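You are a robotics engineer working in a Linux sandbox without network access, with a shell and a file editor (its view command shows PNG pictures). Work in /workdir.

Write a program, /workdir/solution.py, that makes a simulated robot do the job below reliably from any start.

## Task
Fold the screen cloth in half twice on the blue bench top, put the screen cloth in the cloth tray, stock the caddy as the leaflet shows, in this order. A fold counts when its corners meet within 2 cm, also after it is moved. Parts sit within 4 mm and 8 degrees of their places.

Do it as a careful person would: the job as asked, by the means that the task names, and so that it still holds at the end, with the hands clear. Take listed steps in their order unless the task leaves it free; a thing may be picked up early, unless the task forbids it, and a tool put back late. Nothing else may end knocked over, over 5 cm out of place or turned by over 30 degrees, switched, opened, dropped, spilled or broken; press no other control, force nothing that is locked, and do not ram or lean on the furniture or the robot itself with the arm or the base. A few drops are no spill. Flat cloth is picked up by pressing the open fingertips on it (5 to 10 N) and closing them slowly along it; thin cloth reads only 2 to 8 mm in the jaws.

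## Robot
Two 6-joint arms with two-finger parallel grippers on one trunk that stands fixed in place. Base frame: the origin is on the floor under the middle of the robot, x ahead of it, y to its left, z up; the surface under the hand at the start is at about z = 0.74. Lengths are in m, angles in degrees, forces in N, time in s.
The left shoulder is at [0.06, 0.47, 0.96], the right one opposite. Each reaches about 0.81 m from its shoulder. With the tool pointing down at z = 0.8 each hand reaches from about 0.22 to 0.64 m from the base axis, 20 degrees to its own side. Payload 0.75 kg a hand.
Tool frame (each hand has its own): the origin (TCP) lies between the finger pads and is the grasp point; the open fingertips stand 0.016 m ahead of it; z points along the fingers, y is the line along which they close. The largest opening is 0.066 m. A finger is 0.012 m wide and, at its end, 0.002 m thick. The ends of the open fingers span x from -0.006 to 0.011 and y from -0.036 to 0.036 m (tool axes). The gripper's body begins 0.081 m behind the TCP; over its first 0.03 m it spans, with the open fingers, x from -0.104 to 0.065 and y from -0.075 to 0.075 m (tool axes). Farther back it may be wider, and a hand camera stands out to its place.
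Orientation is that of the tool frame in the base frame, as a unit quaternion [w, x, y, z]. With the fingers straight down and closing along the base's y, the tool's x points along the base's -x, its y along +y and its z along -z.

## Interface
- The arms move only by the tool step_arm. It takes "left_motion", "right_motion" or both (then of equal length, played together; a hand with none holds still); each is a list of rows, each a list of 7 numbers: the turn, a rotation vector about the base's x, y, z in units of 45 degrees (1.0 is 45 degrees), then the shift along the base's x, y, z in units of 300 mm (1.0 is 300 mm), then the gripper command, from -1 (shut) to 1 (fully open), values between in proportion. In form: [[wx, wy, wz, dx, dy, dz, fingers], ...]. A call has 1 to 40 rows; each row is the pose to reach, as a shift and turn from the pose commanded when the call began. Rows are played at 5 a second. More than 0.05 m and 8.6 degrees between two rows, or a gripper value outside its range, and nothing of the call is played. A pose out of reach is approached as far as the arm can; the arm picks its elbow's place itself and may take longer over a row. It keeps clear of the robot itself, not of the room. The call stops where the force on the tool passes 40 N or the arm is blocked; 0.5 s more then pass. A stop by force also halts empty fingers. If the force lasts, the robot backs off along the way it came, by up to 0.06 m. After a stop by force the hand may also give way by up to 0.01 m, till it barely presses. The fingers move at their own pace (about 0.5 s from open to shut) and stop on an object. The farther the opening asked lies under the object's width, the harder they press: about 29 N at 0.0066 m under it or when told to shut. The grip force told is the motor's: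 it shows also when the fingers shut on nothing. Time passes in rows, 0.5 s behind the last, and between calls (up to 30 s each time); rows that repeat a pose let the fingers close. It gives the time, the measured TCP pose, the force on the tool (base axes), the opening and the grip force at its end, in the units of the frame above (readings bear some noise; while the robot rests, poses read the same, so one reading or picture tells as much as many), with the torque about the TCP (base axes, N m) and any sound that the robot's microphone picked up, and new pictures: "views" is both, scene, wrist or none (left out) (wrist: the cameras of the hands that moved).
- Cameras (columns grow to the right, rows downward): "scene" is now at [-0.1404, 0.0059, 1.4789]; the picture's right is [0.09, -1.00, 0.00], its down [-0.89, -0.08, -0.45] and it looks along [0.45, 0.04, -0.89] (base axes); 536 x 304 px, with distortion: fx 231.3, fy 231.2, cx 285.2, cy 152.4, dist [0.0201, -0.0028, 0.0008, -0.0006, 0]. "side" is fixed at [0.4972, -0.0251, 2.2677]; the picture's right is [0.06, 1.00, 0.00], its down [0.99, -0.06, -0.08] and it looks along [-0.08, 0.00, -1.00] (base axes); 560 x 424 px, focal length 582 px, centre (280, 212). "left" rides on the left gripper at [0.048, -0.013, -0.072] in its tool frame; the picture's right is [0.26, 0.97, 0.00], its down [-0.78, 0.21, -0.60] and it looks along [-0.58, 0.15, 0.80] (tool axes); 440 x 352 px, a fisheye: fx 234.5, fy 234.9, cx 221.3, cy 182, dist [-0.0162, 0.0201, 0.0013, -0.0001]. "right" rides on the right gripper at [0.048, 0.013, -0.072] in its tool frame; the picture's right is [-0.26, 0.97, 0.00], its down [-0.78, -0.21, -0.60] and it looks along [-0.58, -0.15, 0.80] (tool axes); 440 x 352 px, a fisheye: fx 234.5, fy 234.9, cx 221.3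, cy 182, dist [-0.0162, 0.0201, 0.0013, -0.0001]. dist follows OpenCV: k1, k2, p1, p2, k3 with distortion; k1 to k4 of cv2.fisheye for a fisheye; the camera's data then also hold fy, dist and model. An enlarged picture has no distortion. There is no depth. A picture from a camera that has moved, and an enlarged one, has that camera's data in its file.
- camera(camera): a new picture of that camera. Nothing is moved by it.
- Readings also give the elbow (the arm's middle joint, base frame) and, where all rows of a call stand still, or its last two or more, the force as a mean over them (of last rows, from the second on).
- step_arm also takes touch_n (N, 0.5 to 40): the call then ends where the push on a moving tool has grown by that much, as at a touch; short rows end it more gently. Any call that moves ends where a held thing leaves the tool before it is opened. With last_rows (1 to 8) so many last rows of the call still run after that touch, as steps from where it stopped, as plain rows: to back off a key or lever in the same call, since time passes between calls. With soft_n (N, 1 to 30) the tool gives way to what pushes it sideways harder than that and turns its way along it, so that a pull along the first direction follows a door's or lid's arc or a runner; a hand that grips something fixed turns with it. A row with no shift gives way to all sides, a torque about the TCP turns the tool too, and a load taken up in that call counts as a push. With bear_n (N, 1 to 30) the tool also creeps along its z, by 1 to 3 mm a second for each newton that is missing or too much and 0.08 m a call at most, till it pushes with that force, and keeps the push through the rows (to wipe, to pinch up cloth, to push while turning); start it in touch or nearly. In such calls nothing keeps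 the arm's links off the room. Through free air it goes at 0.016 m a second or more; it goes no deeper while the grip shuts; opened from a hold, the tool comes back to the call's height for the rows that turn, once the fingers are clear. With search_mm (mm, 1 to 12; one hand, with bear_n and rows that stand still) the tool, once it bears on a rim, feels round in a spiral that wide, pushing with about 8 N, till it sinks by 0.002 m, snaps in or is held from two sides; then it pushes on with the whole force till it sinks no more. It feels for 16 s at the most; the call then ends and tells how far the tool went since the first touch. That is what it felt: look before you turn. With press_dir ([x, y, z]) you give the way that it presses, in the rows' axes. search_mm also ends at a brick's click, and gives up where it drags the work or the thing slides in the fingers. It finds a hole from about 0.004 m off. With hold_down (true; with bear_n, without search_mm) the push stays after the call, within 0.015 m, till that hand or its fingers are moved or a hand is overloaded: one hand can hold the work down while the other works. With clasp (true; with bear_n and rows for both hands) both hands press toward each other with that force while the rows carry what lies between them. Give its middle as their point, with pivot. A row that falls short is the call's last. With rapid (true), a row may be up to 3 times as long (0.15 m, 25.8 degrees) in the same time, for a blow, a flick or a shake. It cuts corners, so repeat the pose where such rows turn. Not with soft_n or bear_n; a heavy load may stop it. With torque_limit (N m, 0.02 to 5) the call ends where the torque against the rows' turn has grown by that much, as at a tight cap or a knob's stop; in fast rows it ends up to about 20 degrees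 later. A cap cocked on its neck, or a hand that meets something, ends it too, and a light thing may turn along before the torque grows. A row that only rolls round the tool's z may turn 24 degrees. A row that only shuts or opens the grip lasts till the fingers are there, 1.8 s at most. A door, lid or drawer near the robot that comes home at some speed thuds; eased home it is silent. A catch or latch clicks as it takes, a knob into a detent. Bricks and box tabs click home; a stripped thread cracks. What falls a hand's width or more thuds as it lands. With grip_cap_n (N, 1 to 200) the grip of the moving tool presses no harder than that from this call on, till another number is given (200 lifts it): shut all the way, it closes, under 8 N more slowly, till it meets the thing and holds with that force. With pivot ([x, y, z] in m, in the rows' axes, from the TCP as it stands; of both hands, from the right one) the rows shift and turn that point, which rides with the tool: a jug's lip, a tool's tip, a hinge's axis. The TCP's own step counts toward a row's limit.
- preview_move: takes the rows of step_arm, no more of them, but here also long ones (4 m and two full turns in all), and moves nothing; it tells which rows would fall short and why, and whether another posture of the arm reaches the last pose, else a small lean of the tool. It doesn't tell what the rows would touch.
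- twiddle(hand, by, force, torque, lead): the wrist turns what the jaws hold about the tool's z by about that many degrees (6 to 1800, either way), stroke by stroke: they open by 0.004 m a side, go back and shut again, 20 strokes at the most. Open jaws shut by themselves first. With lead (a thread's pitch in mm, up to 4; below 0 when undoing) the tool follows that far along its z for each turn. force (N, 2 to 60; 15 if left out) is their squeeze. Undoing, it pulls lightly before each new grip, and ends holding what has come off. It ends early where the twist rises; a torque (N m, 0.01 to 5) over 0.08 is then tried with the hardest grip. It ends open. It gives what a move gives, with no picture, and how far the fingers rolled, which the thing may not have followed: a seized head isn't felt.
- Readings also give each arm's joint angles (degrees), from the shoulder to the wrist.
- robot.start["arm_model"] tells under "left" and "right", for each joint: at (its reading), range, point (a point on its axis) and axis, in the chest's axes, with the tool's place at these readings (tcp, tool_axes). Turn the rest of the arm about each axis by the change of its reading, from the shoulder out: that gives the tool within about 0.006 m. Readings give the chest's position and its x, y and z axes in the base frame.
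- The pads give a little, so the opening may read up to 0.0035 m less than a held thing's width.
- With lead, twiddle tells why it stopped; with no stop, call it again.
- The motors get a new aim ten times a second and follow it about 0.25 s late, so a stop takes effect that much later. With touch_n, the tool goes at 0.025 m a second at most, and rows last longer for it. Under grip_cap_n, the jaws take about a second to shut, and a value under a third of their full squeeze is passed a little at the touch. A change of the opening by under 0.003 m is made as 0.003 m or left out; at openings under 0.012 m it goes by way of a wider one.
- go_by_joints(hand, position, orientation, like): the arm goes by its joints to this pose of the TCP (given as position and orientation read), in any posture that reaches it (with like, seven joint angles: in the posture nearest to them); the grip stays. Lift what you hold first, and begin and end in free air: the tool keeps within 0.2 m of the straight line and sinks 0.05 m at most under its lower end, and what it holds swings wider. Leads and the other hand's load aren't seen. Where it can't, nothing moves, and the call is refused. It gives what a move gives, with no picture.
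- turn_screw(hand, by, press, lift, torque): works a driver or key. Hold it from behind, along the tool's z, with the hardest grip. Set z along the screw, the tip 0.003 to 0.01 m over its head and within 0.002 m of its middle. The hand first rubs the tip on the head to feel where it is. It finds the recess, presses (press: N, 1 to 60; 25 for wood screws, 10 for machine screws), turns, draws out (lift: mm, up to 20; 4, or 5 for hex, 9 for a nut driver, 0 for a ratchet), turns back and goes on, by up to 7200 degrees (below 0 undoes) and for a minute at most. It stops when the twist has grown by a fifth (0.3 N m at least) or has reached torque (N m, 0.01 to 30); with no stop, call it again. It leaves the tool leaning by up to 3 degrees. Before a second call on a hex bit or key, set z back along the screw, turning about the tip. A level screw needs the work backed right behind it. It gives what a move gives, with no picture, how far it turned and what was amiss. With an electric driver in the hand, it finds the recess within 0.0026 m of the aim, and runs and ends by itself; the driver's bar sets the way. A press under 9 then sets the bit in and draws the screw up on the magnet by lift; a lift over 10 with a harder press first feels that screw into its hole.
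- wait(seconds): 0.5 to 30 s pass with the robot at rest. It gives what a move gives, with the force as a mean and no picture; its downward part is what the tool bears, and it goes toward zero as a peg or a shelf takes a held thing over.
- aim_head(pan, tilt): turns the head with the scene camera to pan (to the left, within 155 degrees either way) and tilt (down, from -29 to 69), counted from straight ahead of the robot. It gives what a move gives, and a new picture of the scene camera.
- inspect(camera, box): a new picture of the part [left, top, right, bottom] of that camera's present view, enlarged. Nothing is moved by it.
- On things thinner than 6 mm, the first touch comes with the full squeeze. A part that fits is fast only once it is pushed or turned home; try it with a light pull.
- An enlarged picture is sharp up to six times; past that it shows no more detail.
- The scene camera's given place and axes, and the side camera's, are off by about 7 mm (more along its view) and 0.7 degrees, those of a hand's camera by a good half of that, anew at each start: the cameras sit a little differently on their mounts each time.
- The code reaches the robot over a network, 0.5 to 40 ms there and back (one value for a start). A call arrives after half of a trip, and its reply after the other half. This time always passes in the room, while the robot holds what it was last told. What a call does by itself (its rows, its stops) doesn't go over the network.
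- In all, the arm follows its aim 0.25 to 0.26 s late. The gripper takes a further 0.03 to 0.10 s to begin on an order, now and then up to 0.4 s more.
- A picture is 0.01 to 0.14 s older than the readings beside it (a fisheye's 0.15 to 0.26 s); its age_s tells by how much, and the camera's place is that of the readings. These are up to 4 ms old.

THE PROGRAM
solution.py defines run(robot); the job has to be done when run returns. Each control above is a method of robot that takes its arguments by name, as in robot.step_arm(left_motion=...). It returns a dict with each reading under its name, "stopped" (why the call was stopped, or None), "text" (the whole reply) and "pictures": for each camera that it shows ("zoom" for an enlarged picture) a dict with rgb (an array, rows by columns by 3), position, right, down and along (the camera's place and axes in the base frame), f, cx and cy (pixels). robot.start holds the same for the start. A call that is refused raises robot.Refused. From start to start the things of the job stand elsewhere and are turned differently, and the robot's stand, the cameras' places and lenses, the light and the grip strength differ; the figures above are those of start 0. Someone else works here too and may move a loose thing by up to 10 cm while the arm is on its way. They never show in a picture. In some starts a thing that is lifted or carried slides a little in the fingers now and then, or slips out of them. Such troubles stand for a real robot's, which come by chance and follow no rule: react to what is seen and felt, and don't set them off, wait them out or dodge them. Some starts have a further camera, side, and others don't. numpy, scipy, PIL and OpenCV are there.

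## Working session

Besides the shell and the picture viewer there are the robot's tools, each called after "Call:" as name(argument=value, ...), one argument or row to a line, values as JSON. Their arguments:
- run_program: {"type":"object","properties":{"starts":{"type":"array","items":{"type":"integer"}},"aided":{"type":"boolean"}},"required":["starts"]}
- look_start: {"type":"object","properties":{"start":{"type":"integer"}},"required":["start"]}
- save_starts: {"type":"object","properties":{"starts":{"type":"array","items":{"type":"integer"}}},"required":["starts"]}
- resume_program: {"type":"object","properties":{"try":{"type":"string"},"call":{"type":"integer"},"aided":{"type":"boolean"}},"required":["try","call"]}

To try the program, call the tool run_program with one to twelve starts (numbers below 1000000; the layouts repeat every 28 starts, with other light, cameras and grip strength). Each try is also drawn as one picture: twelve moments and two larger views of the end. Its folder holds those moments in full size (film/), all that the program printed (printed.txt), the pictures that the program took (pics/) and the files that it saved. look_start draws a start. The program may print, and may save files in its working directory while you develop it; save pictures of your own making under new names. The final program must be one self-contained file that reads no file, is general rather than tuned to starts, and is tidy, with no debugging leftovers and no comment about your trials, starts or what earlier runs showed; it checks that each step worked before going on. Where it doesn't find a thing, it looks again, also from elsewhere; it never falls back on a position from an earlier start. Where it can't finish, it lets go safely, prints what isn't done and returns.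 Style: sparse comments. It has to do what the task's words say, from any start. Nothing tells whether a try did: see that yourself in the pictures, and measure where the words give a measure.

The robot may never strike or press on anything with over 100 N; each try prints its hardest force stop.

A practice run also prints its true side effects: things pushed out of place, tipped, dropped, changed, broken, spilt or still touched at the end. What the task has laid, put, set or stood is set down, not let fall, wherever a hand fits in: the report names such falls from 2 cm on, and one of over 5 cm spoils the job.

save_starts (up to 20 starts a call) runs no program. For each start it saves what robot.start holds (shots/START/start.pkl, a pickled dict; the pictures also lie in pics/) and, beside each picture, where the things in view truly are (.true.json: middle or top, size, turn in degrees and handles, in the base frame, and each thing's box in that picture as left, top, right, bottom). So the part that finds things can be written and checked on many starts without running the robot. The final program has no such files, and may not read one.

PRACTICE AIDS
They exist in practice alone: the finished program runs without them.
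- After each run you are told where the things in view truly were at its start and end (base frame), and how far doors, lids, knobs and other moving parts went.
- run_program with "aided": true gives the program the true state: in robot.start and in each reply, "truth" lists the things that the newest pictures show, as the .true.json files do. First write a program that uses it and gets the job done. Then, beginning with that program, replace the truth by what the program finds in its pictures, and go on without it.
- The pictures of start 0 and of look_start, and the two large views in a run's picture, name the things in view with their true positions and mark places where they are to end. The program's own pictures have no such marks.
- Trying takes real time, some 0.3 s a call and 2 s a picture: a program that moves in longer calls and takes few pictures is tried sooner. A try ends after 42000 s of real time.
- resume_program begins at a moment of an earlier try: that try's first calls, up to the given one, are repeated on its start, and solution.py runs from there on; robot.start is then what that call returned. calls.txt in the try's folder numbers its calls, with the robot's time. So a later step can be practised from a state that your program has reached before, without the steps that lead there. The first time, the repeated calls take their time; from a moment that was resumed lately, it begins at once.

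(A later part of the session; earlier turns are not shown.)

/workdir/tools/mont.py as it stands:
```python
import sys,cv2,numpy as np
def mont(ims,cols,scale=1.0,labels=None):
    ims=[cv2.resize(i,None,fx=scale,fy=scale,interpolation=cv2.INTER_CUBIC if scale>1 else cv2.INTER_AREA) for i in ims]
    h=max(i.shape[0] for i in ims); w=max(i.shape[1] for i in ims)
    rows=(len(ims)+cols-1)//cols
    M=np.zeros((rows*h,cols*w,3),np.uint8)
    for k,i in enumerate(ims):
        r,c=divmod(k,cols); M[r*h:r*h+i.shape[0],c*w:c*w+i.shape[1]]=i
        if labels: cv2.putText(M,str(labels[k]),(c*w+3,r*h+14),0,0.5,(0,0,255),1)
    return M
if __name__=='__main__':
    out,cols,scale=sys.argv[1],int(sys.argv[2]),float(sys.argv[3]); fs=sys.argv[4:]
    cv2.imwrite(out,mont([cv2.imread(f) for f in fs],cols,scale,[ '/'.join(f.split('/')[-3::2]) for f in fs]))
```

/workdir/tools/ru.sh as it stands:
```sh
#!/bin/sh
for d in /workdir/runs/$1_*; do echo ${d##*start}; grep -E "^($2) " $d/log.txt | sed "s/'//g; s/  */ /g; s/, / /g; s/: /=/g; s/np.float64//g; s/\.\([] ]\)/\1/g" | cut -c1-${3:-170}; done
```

Call:
run_program(
  starts=[31,37,47,54,55,43],
  aided=true,
)

```text
start 31: the program ran to its end; ended at 162 s after 75 calls; force stops 0; side effects: none; picture: runs/033_start31/film.png
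truly, at the start (base frame, m): screen cloth middle [0.457, 0.018, 0.741], its own corners [[0.303, 0.163, 0.741], [0.311, -0.135, 0.741], [0.61, -0.122, 0.742], [0.6, 0.167, 0.741]], 100% lying open; blue bench top top [0.585, -0.025, 0.74], turned -90.0 degrees; cloth tray inside top [0.435, 0.31, 0.744], turned -90.0 degrees; cleaning caddy middle [0.546, -0.325, 0.754], turned -91.0 degrees; solvent bottle middle [0.39, -0.497, 0.793], turned -140.0 degrees; screen spray middle [0.364, -0.224, 0.794], turned -172.0 degrees; finger cot tube middle [0.261, -0.328, 0.775], turned -76.0 degrees; air blower middle [0.297, -0.207, 0.794], turned 120.0 degrees; swab tube middle [0.43, -0.283, 0.783], turned -7.0 degrees; lens brush middle [0.446, -0.42, 0.78], turned -14.0 degrees; inspection torch middle [0.323, -0.293, 0.782], turned -31.0 degrees; sticker tub middle [0.348, -0.408, 0.769], turned 25.0 degrees; cloth tray middle [0.435, 0.31, 0.752], turned -90.0 degrees
truly, at the end (base frame, m): screen cloth middle [0.374, 0.047, 0.751], its own corners [[0.379, 0.121, 0.746], [0.405, 0.121, 0.752], [0.432, 0.103, 0.747], [0.391, 0.127, 0.743]], 26% lying open; blue bench top top [0.585, -0.025, 0.74], turned -90.0 degrees; cloth tray inside top [0.435, 0.31, 0.744], turned -90.0 degrees; cleaning caddy middle [0.546, -0.325, 0.754], turned -91.0 degrees; solvent bottle middle [0.39, -0.497, 0.793], turned -140.0 degrees; screen spray middle [0.364, -0.224, 0.794], turned -172.0 degrees; finger cot tube middle [0.261, -0.328, 0.775], turned -76.0 degrees; air blower middle [0.297, -0.207, 0.794], turned 120.0 degrees; swab tube middle [0.43, -0.283, 0.783], turned -7.0 degrees; lens brush middle [0.446, -0.42, 0.78], turned -14.0 degrees; inspection torch middle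 [0.323, -0.293, 0.782], turned -31.0 degrees; sticker tub middle [0.348, -0.408, 0.769], turned 25.0 degrees; cloth tray middle [0.435, 0.31, 0.752], turned -90.0 degrees

start 37: the program ran to its end; ended at 160 s after 73 calls; force stops 0; side effects: none; picture: runs/033_start37/film.png
truly, at the start (base frame, m): screen cloth middle [0.484, 0.059, 0.741], its own corners [[0.342, 0.216, 0.741], [0.327, -0.082, 0.741], [0.625, -0.092, 0.742], [0.638, 0.196, 0.741]], 100% lying open; blue bench top top [0.585, 0.025, 0.74], turned -90.0 degrees; cloth tray inside top [0.435, 0.36, 0.744], turned -90.0 degrees; cleaning caddy middle [0.507, -0.409, 0.754], turned -89.0 degrees; solvent bottle middle [0.352, -0.357, 0.793], turned -1.0 degrees; screen spray middle [0.339, -0.222, 0.794], turned 50.0 degrees; finger cot tube middle [0.291, -0.343, 0.775], turned -10.0 degrees; air blower middle [0.602, -0.226, 0.794], turned 103.0 degrees; swab tube middle [0.274, -0.485, 0.783], turned -42.0 degrees; lens brush middle [0.284, -0.113, 0.78], turned 97.0 degrees; inspection torch middle [0.351, -0.512, 0.782], turned 6.0 degrees; sticker tub middle [0.36, -0.142, 0.769], turned -89.0 degrees; leaflet middle [0.771, -0.227, 0.873], turned -97.0 degrees
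truly, at the end (base frame, m): screen cloth middle [0.394, 0.101, 0.756], its own corners [[0.447, 0.139, 0.765], [0.411, 0.132, 0.741], [0.459, 0.161, 0.741], [0.4, 0.105, 0.766]], 21% lying open; blue bench top top [0.585, 0.025, 0.74], turned -90.0 degrees; cloth tray inside top [0.435, 0.36, 0.744], turned -90.0 degrees; cleaning caddy middle [0.507, -0.409, 0.754], turned -89.0 degrees; solvent bottle middle [0.352, -0.357, 0.793], turned -1.0 degrees; screen spray middle [0.339, -0.222, 0.794], turned 50.0 degrees; finger cot tube middle [0.291, -0.343, 0.775], turned -10.0 degrees; air blower middle [0.602, -0.226, 0.794], turned 103.0 degrees; swab tube middle [0.274, -0.485, 0.783], turned -42.0 degrees; lens brush middle [0.284, -0.113, 0.78], turned 97.0 degrees; inspection torch middle [0.351, -0.512, 0.782], turned 6.0 degrees; sticker tub middle [0.36, -0.142, 0.769], turned -89.0 degrees; cloth tray middle [0.435, 0.36, 0.752], turned -90.0 degrees

start 47: the program ran to its end; ended at 169 s after 71 calls; force stops 0; side effects: none; picture: runs/033_start47/film.png
truly, at the start (base frame, m): screen cloth middle [0.407, 0.12, 0.741], its own corners [[0.243, 0.253, 0.741], [0.273, -0.043, 0.741], [0.57, -0.008, 0.742], [0.539, 0.279, 0.741]], 100% lying open; blue bench top top [0.585, 0.075, 0.74], turned -90.0 degrees; cloth tray inside top [0.435, 0.41, 0.744], turned -90.0 degrees; cleaning caddy middle [0.554, -0.308, 0.754], turned -65.0 degrees; solvent bottle middle [0.398, -0.307, 0.793], turned 50.0 degrees; screen spray middle [0.264, -0.337, 0.794], turned -171.0 degrees; finger cot tube middle [0.329, -0.388, 0.775], turned 166.0 degrees; air blower middle [0.293, -0.264, 0.794], turned 148.0 degrees; swab tube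 middle [0.291, -0.1, 0.783], turned -156.0 degrees; lens brush middle [0.447, -0.135, 0.78], turned -152.0 degrees; inspection torch middle [0.368, -0.442, 0.782], turned 43.0 degrees; sticker tub middle [0.385, -0.114, 0.769], turned -142.0 degrees; cloth tray middle [0.435, 0.41, 0.752], turned -90.0 degrees
truly, at the end (base frame, m): screen cloth middle [0.394, 0.14, 0.748], its own corners [[0.449, 0.198, 0.741], [0.432, 0.229, 0.741], [0.49, 0.187, 0.741], [0.433, 0.209, 0.743]], 30% lying open; blue bench top top [0.585, 0.075, 0.74], turned -90.0 degrees; cloth tray inside top [0.435, 0.41, 0.744], turned -90.0 degrees; cleaning caddy middle [0.554, -0.308, 0.754], turned -65.0 degrees; solvent bottle middle [0.398, -0.307, 0.793], turned 50.0 degrees; screen spray middle [0.264, -0.337, 0.794], turned -171.0 degrees; finger cot tube middle [0.329, -0.388, 0.775], turned 166.0 degrees; air blower middle [0.293, -0.264, 0.794], turned 148.0 degrees; swab tube middle [0.291, -0.1, 0.783], turned -156.0 degrees; lens brush middle [0.447, -0.135, 0.78], turned -152.0 degrees; inspection torch middle [0.368, -0.442, 0.782], turned 43.0 degrees; sticker tub middle [0.385, -0.114, 0.769], turned -142.0 degrees; cloth tray middle [0.435, 0.41, 0.752], turned -90.0 degrees; red lead middle [0.392, -0.865, 0.742]; red power plug middle [0.54, -0.83, 0.745], turned -90.0 degrees

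start 54: the program ran to its end; ended at 157 s after 72 calls; force stops 0; side effects: none; picture: runs/033_start54/film.png
truly, at the start (base frame, m): screen cloth middle [0.482, 0.06, 0.741], its own corners [[0.323, 0.198, 0.741], [0.343, -0.098, 0.741], [0.64, -0.073, 0.742], [0.619, 0.214, 0.741]], 100% lying open; blue bench top top [0.635, 0.025, 0.74], turned -90.0 degrees; cloth tray inside top [0.485, 0.36, 0.744], turned -90.0 degrees; cleaning caddy middle [0.604, -0.38, 0.754], turned 75.0 degrees; solvent bottle middle [0.412, -0.305, 0.793], turned 83.0 degrees; screen spray middle [0.472, -0.381, 0.794], turned 127.0 degrees; finger cot tube middle [0.458, -0.194, 0.775], turned 31.0 degrees; air blower middle [0.422, -0.475, 0.794], turned -167.0 degrees; swab tube middle [0.301, -0.421, 0.783], turned -62.0 degrees; lens brush middle [0.645, -0.109, 0.78], turned 153.0 degrees; inspection torch middle [0.476, -0.254, 0.782], turned -149.0 degrees; sticker tub middle [0.372, -0.154, 0.769], turned 71.0 degrees; cloth tray middle [0.485, 0.36, 0.752], turned -90.0 degrees
truly, at the end (base frame, m): screen cloth middle [0.39, 0.109, 0.755], its own corners [[0.438, 0.121, 0.744], [0.463, 0.176, 0.741], [0.467, 0.144, 0.741], [0.449, 0.132, 0.743]], 22% lying open; blue bench top top [0.635, 0.025, 0.74], turned -90.0 degrees; cloth tray inside top [0.485, 0.36, 0.744], turned -90.0 degrees; cleaning caddy middle [0.604, -0.38, 0.754], turned 75.0 degrees; solvent bottle middle [0.412, -0.305, 0.793], turned 83.0 degrees; screen spray middle [0.472, -0.381, 0.794], turned 127.0 degrees; finger cot tube middle [0.458, -0.194, 0.775], turned 31.0 degrees; air blower middle [0.422, -0.475, 0.794], turned -167.0 degrees; swab tube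 middle [0.301, -0.421, 0.783], turned -62.0 degrees; lens brush middle [0.645, -0.109, 0.78], turned 153.0 degrees; inspection torch middle [0.476, -0.254, 0.782], turned -149.0 degrees; sticker tub middle [0.372, -0.154, 0.769], turned 71.0 degrees; cloth tray middle [0.485, 0.36, 0.752], turned -90.0 degrees

start 55: the program ran to its end; ended at 160 s after 70 calls; force stops 0; side effects: none; picture: runs/033_start55/film.png
truly, at the start (base frame, m): screen cloth middle [0.394, 0.067, 0.741], its own corners [[0.219, 0.186, 0.741], [0.274, -0.107, 0.741], [0.567, -0.047, 0.742], [0.512, 0.236, 0.741]], 100% lying open; blue bench top top [0.535, 0.025, 0.74], turned -90.0 degrees; cloth tray inside top [0.385, 0.36, 0.744], turned -90.0 degrees; cleaning caddy middle [0.486, -0.272, 0.754], turned -84.0 degrees; solvent bottle middle [0.353, -0.366, 0.793], turned -72.0 degrees; screen spray middle [0.224, -0.494, 0.794], turned -83.0 degrees; finger cot tube middle [0.303, -0.444, 0.775], turned 75.0 degrees; air blower middle [0.4, -0.517, 0.794], turned 96.0 degrees; swab tube middle [0.355, -0.255, 0.783], turned -151.0 degrees; lens brush middle [0.351, -0.315, 0.78], turned 90.0 degrees; inspection torch middle [0.328, -0.171, 0.782], turned 86.0 degrees; sticker tub middle [0.22, -0.246, 0.769], turned -54.0 degrees; leaflet middle [0.713, -0.184, 0.873], turned -84.0 degrees; cloth tray middle [0.385, 0.36, 0.752], turned -90.0 degrees
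truly, at the end (base frame, m): screen cloth middle [0.396, 0.104, 0.752], its own corners [[0.425, 0.159, 0.742], [0.419, 0.185, 0.742], [0.469, 0.148, 0.741], [0.404, 0.167, 0.743]], 25% lying open; blue bench top top [0.535, 0.025, 0.74], turned -90.0 degrees; cloth tray inside top [0.385, 0.36, 0.744], turned -90.0 degrees; cleaning caddy middle [0.486, -0.272, 0.754], turned -84.0 degrees; solvent bottle middle [0.353, -0.366, 0.793], turned -72.0 degrees; screen spray middle [0.224, -0.494, 0.794], turned -83.0 degrees; finger cot tube middle [0.303, -0.444, 0.775], turned 75.0 degrees; air blower middle [0.4, -0.517, 0.794], turned 96.0 degrees; swab tube middle [0.355, -0.255, 0.783], turned -151.0 degrees; lens brush middle [0.351, -0.315, 0.78], turned 90.0 degrees; inspection torch middle [0.328, -0.171, 0.782], turned 86.0 degrees; sticker tub middle [0.22, -0.246, 0.769], turned -54.0 degrees; cloth tray middle [0.385, 0.36, 0.752], turned -90.0 degrees; red lead middle [0.342, -0.915, 0.742]

start 43: the program ran to its end; ended at 161 s after 71 calls; force stops 0; side effects: none; picture: runs/033_start43/film.png
truly, at the start (base frame, m): screen cloth middle [0.467, 0.057, 0.741], its own corners [[0.309, 0.198, 0.741], [0.325, -0.099, 0.741], [0.623, -0.078, 0.742], [0.606, 0.21, 0.741]], 100% lying open; blue bench top top [0.585, 0.025, 0.74], turned -90.0 degrees; cloth tray inside top [0.435, 0.36, 0.744], turned -90.0 degrees; cleaning caddy middle [0.585, -0.282, 0.754], turned -89.0 degrees; solvent bottle middle [0.546, -0.467, 0.793], turned 120.0 degrees; screen spray middle [0.347, -0.14, 0.794], turned -118.0 degrees; finger cot tube middle [0.433, -0.196, 0.775], turned -109.0 degrees; air blower middle [0.339, -0.456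, 0.794], turned -77.0 degrees; swab tube middle [0.383, -0.323, 0.783], turned 75.0 degrees; lens brush middle [0.282, -0.281, 0.78], turned -89.0 degrees; inspection torch middle [0.331, -0.317, 0.782], turned 164.0 degrees; sticker tub middle [0.282, -0.205, 0.769], turned 43.0 degrees
truly, at the end (base frame, m): screen cloth middle [0.387, 0.113, 0.753], its own corners [[0.405, 0.173, 0.746], [0.425, 0.205, 0.747], [0.431, 0.131, 0.741], [0.397, 0.174, 0.745]], 26% lying open; blue bench top top [0.585, 0.025, 0.74], turned -90.0 degrees; cloth tray inside top [0.435, 0.36, 0.744], turned -90.0 degrees; cleaning caddy middle [0.585, -0.282, 0.754], turned -89.0 degrees; solvent bottle middle [0.546, -0.467, 0.793], turned 120.0 degrees; screen spray middle [0.347, -0.14, 0.794], turned -118.0 degrees; finger cot tube middle [0.433, -0.196, 0.775], turned -109.0 degrees; air blower middle [0.339, -0.456, 0.794], turned -77.0 degrees; swab tube middle [0.383, -0.323, 0.783], turned 75.0 degrees; lens brush middle [0.282, -0.281, 0.78], turned -89.0 degrees; inspection torch middle [0.331, -0.317, 0.782], turned 164.0 degrees; sticker tub middle [0.282, -0.205, 0.769], turned 43.0 degrees; cloth tray middle [0.435, 0.36, 0.752], turned -90.0 degrees; red lead middle [0.392, -0.915, 0.742]
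```

```bash
cd /workdir; tools/ru.sh 033 'T|STOP|SHORT' 110; python3 tools/mont.py /tmp/m.png 6 0.62 runs/033_start{31,37,47,54,55,43}/s_{hang0,half0,held0,held1,held2,g}.png
```

```text
31
STOP call 32 stopped in row 5 (right hand)=the held thing left the tool; the commanded pose is now the measure
T f1 (-6 -6) (-18 -19)
T take 2 7 0.0033
T hang 0.0031 (18 -53 77) (46 -51 67) (34 -36 328) (41 -37 334)
T half 0.01 0.01 (-33 -37 0) (6 -17 10) (-131 -20 125) (-125 -20 132)
T held 0.02 (40 19 11) (17 51 39) (23 46 40) max 66 top 49 len 62
T hang 0.0031 (11 -57 85) (27 -52 67) (34 -35 328) (40 -40 333)
T half 0.01 0.03 (-22 -52 10) (-7 -19 11) (-153 -17 133) (-146 -19 140)
T held 0.01 (17 34 11) (3 59 37) (10 53 37) max 64 top 47 len 66
T hang 0.0031 (20 -63 74) (27 -43 57) (35 -31 319) (42 -36 323)
T half -0.01 0.01 (-28 -59 7) (-12 -30 11) (-112 -28 149) (-105 -33 154)
T held 0.02 (17 28 11) (4 54 40) (10 47 40) max 63 top 50 len 66
T f2 0.035 (18 27 11) (18 53 5) (24 41 2) max 56 top 34 len 71
37
T f1 (-4 -3) (-3 -7)
T squeeze 0.0073 0.0072 18.7
T take 2 7 0.0072
T hang 0.0021 (17 -38 38) (-64 -8 0) (41 -31 134) (37 -40 289)
T half 0.01 0.03 (-2 -34 0) (-64 -8 0) (-54 -58 16) (-138 -18 101)
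T held 0.02 (-62 26 0) (-52 -25 15) (-75 45 18) max 89 top 47 len 37
T hang 0.0021 (19 -29 48) (-48 5 0) (44 -32 138) (36 -24 290)
T half -0.01 0.03 (-5 -37 0) (-48 5 0) (-38 -36 21) (-128 -16 111)
T held 0.02 (-43 42 1) (-37 -2 21) (-69 62 20) max 95 top 51 len 38
T hang 0.0021 (12 -16 46) (-48 8 0) (56 -21 135) (39 -21 286)
T half -0.01 0.01 (-19 -40 0) (-48 8 0) (-36 -25 26) (-109 -16 110)
T held 0.02 (-29 48 0) (-22 12 26) (-61 63 24) max 91 top 61 len 34
T f2 0.035 (-29 48 0) (-22 12 24) (-56 59 25) max 85 top 48 len 33
43
T f1 (-3 -9) (-3 -4)
T take 2 7 0.0041
T hang 0.0037 (-47 -56 47) (24 -52 26) (27 -58 293) (33 -62 290)
T half 0.01 0.03 (-59 -84 0) (18 -26 0) (-164 -56 106) (-164 -62 110)
T held 0.02 (75 61 1) (21 55 15) (18 51 14) max 97 top 49 len 54
T hang 0.0037 (-40 -40 48) (35 -42 26) (11 -63 289) (25 -53 279)
T half 0.01 0.01 (-62 -47 2) (18 -35 0) (-150 -59 95) (-140 -50 85)
T held 0.02 (80 11 0) (16 26 8) (17 32 9) max 81 top 53 len 45
T hang 0.0037 (-30 -29 47) (35 -41 25) (13 -64 287) (22 -58 280)
T half 0.01 0.01 (-49 -38 4) (19 -31 1) (-147 -60 98) (-140 -54 90)
T held 0.02 (68 7 2) (28 31 16) (20 37 15) max 68 top 50 len 54
T f2 0.064 (74 6 6) (42 26 5) (43 34 4) max 74 top 38 len 58
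47
T f1 (-2 -10) (-1 -8)
T take 3.5 4 0.003
T hang 0.003 (-5 -67 45) (-3 -43 26) (41 -50 305) (52 -40 304)
T half 0.01 0.01 (-34 -58 0) (-4 -27 0) (-132 -47 108) (-117 -32 108)
T held 0.01 (20 16 0) (-13 24 5) (-9 40 1) max 41 top 41 len 63
T hang 0.003 (4 -69 42) (1 -38 24) (39 -48 295) (49 -34 293)
T half -0.01 0.03 (-47 -49 0) (-1 -15 0) (-136 -52 128) (-121 -38 128)
T held 0.02 (46 37 0) (18 47 9) (23 58 8) max 63 top 51 len 71
T hang 0.003 (-11 -74 46) (-3 -32 26) (42 -42 297) (53 -26 296)
T half 0.01 0.01 (-43 -73 0) (-2 -17 0) (-142 -54 99) (-126 -40 102)
T held 0.02 (41 57 0) (10 49 9) (17 62 9) max 70 top 49 len 66
T f2 0.035 (42 58 0) (11 41 0) (22 57 2) max 72 top 30 len 66
54
T f1 (-4 -2) (-2 -1)
T take 3.5 7 0.0046
T hang 0.0046 (-25 -63 29) (-4 -55 24) (43 -48 295) (42 -56 299)
T half -0.01 0.01 (-25 -64 0) (4 -49 2) (-109 -42 125) (-110 -49 129)
T held 0.02 (29 15 2) (-7 42 2) (-9 37 3) max 45 top 42 len 41
T hang 0.0046 (-25 -51 28) (-1 -45 23) (46 -39 290) (46 -48 293)
T half -0.01 0.01 (-33 -60 0) (0 -51 1) (-104 -35 121) (-105 -43 125)
T held 0.02 (32 8 0) (-12 42 3) (-12 20 2) max 56 top 48 len 37
T hang 0.0046 (-30 -52 30) (-7 -50 24) (44 -39 291) (44 -49 295)
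T half -0.01 0.03 (-37 -61 0) (-6 -58 0) (-124 -35 122) (-125 -43 127)
T held 0.01 (31 3 0) (-19 39 3) (-24 26 3) max 62 top 52 len 34
T f2 0.035 (32 4 0) (-23 29 3) (-12 18 2) max 60 top 50 len 34
55
T f1 (-5 -7) (-3 -2)
T take 2 4 0.0032
T hang 0.0032 (16 -76 49) (7 -49 27) (46 -27 304) (54 -22 301)
T half -0.01 0.01 (-37 -80 8) (5 -38 0) (-102 -28 128) (-93 -13 126)
T held 0.02 (44 47 0) (-0 41 6) (11 56 7) max 65 top 50 len 56
T hang 0.0032 (20 -75 48) (15 -41 27) (44 -37 299) (52 -22 296)
T half 0.01 0.01 (-38 -87 6) (7 -16 3) (-124 -36 107) (-113 -22 104)
T held 0.02 (46 73 1) (6 54 11) (14 69 8) max 86 top 50 len 61
T hang 0.0032 (22 -80 48) (21 -38 26) (40 -44 291) (44 -27 291)
T half -0.01 0.01 (-29 -63 0) (10 -18 3) (-106 -39 121) (-102 -22 120)
T held 0.01 (39 48 4) (5 42 4) (11 65 1) max 66 top 41 len 62
T f2 0.064 (37 50 1) (11 44 1) (19 65 2) max 68 top 31 len 61
```

View /tmp/m.png

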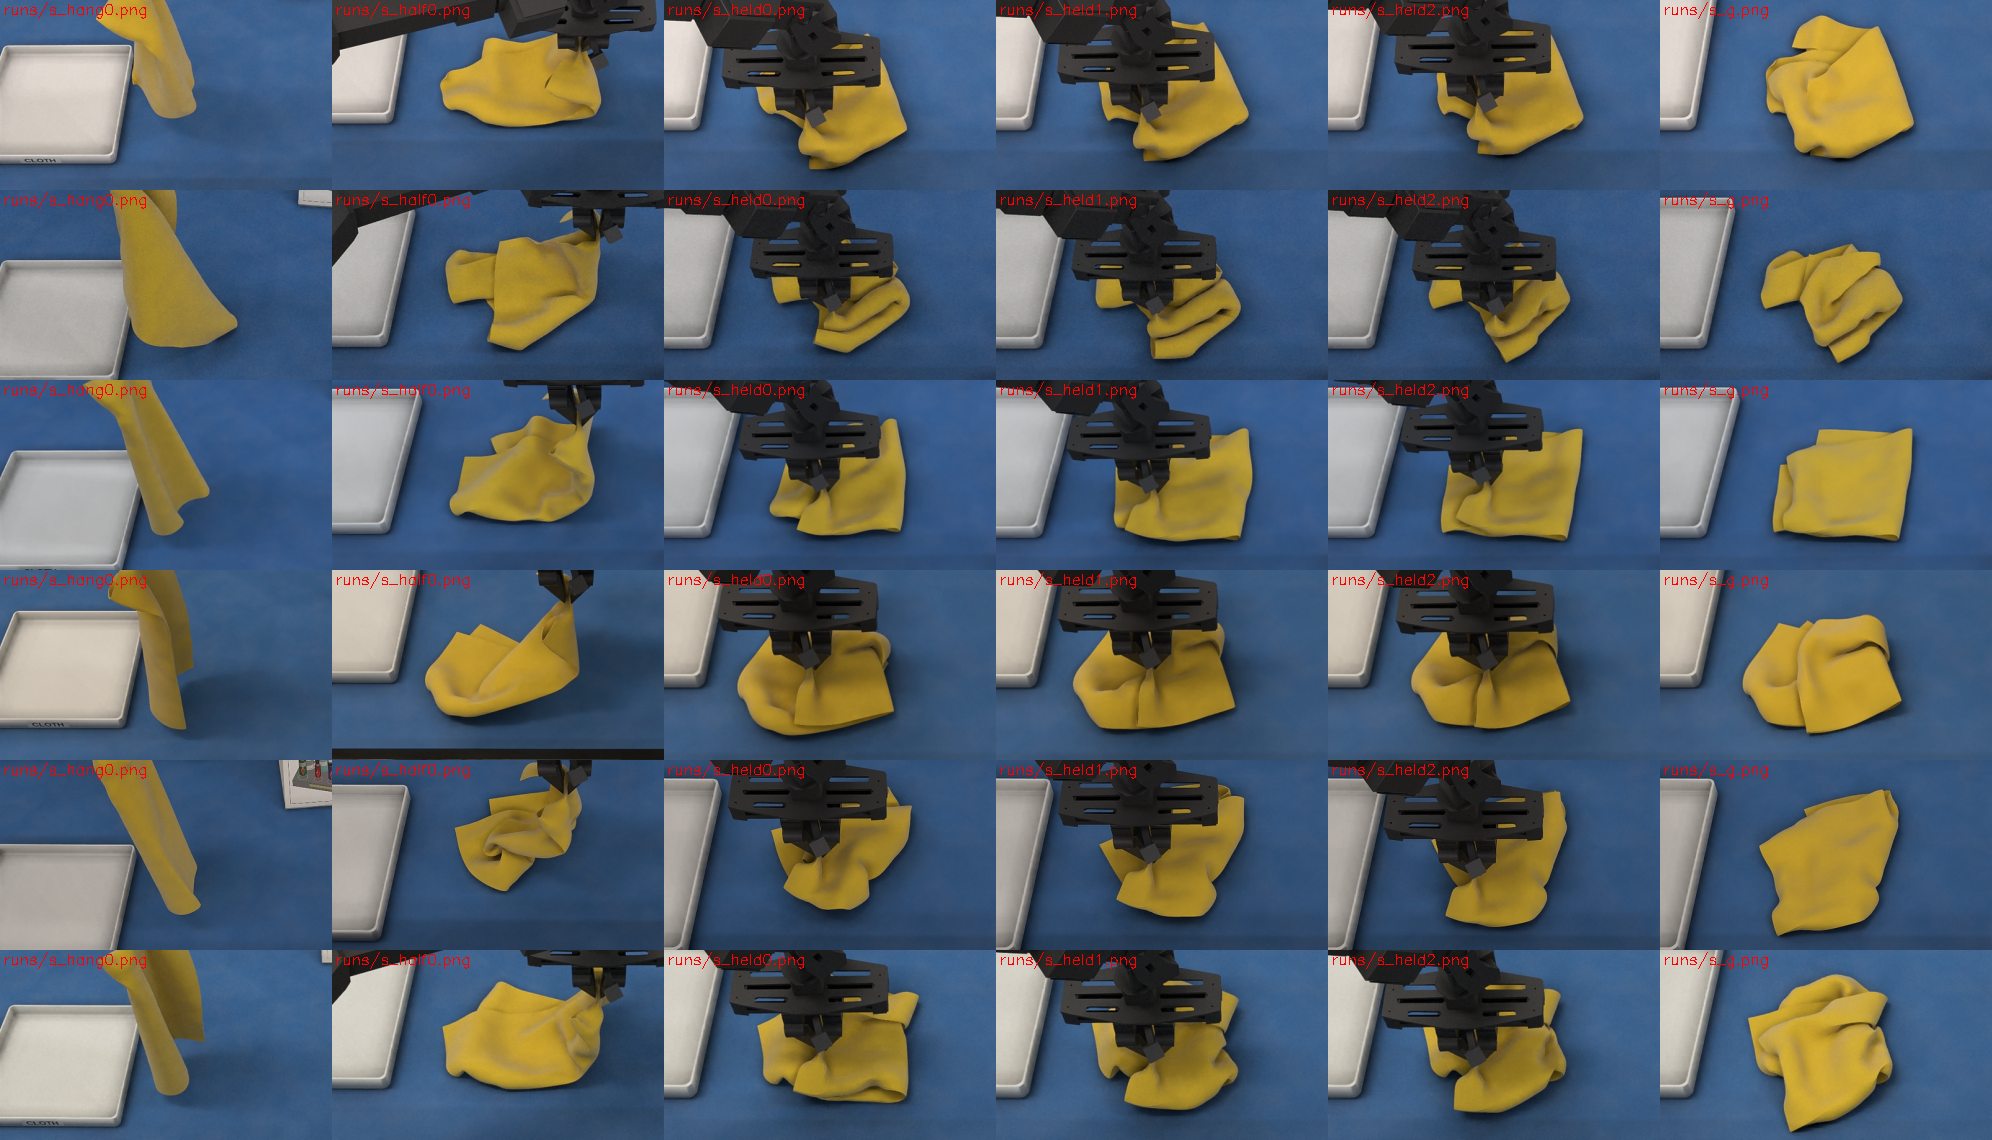

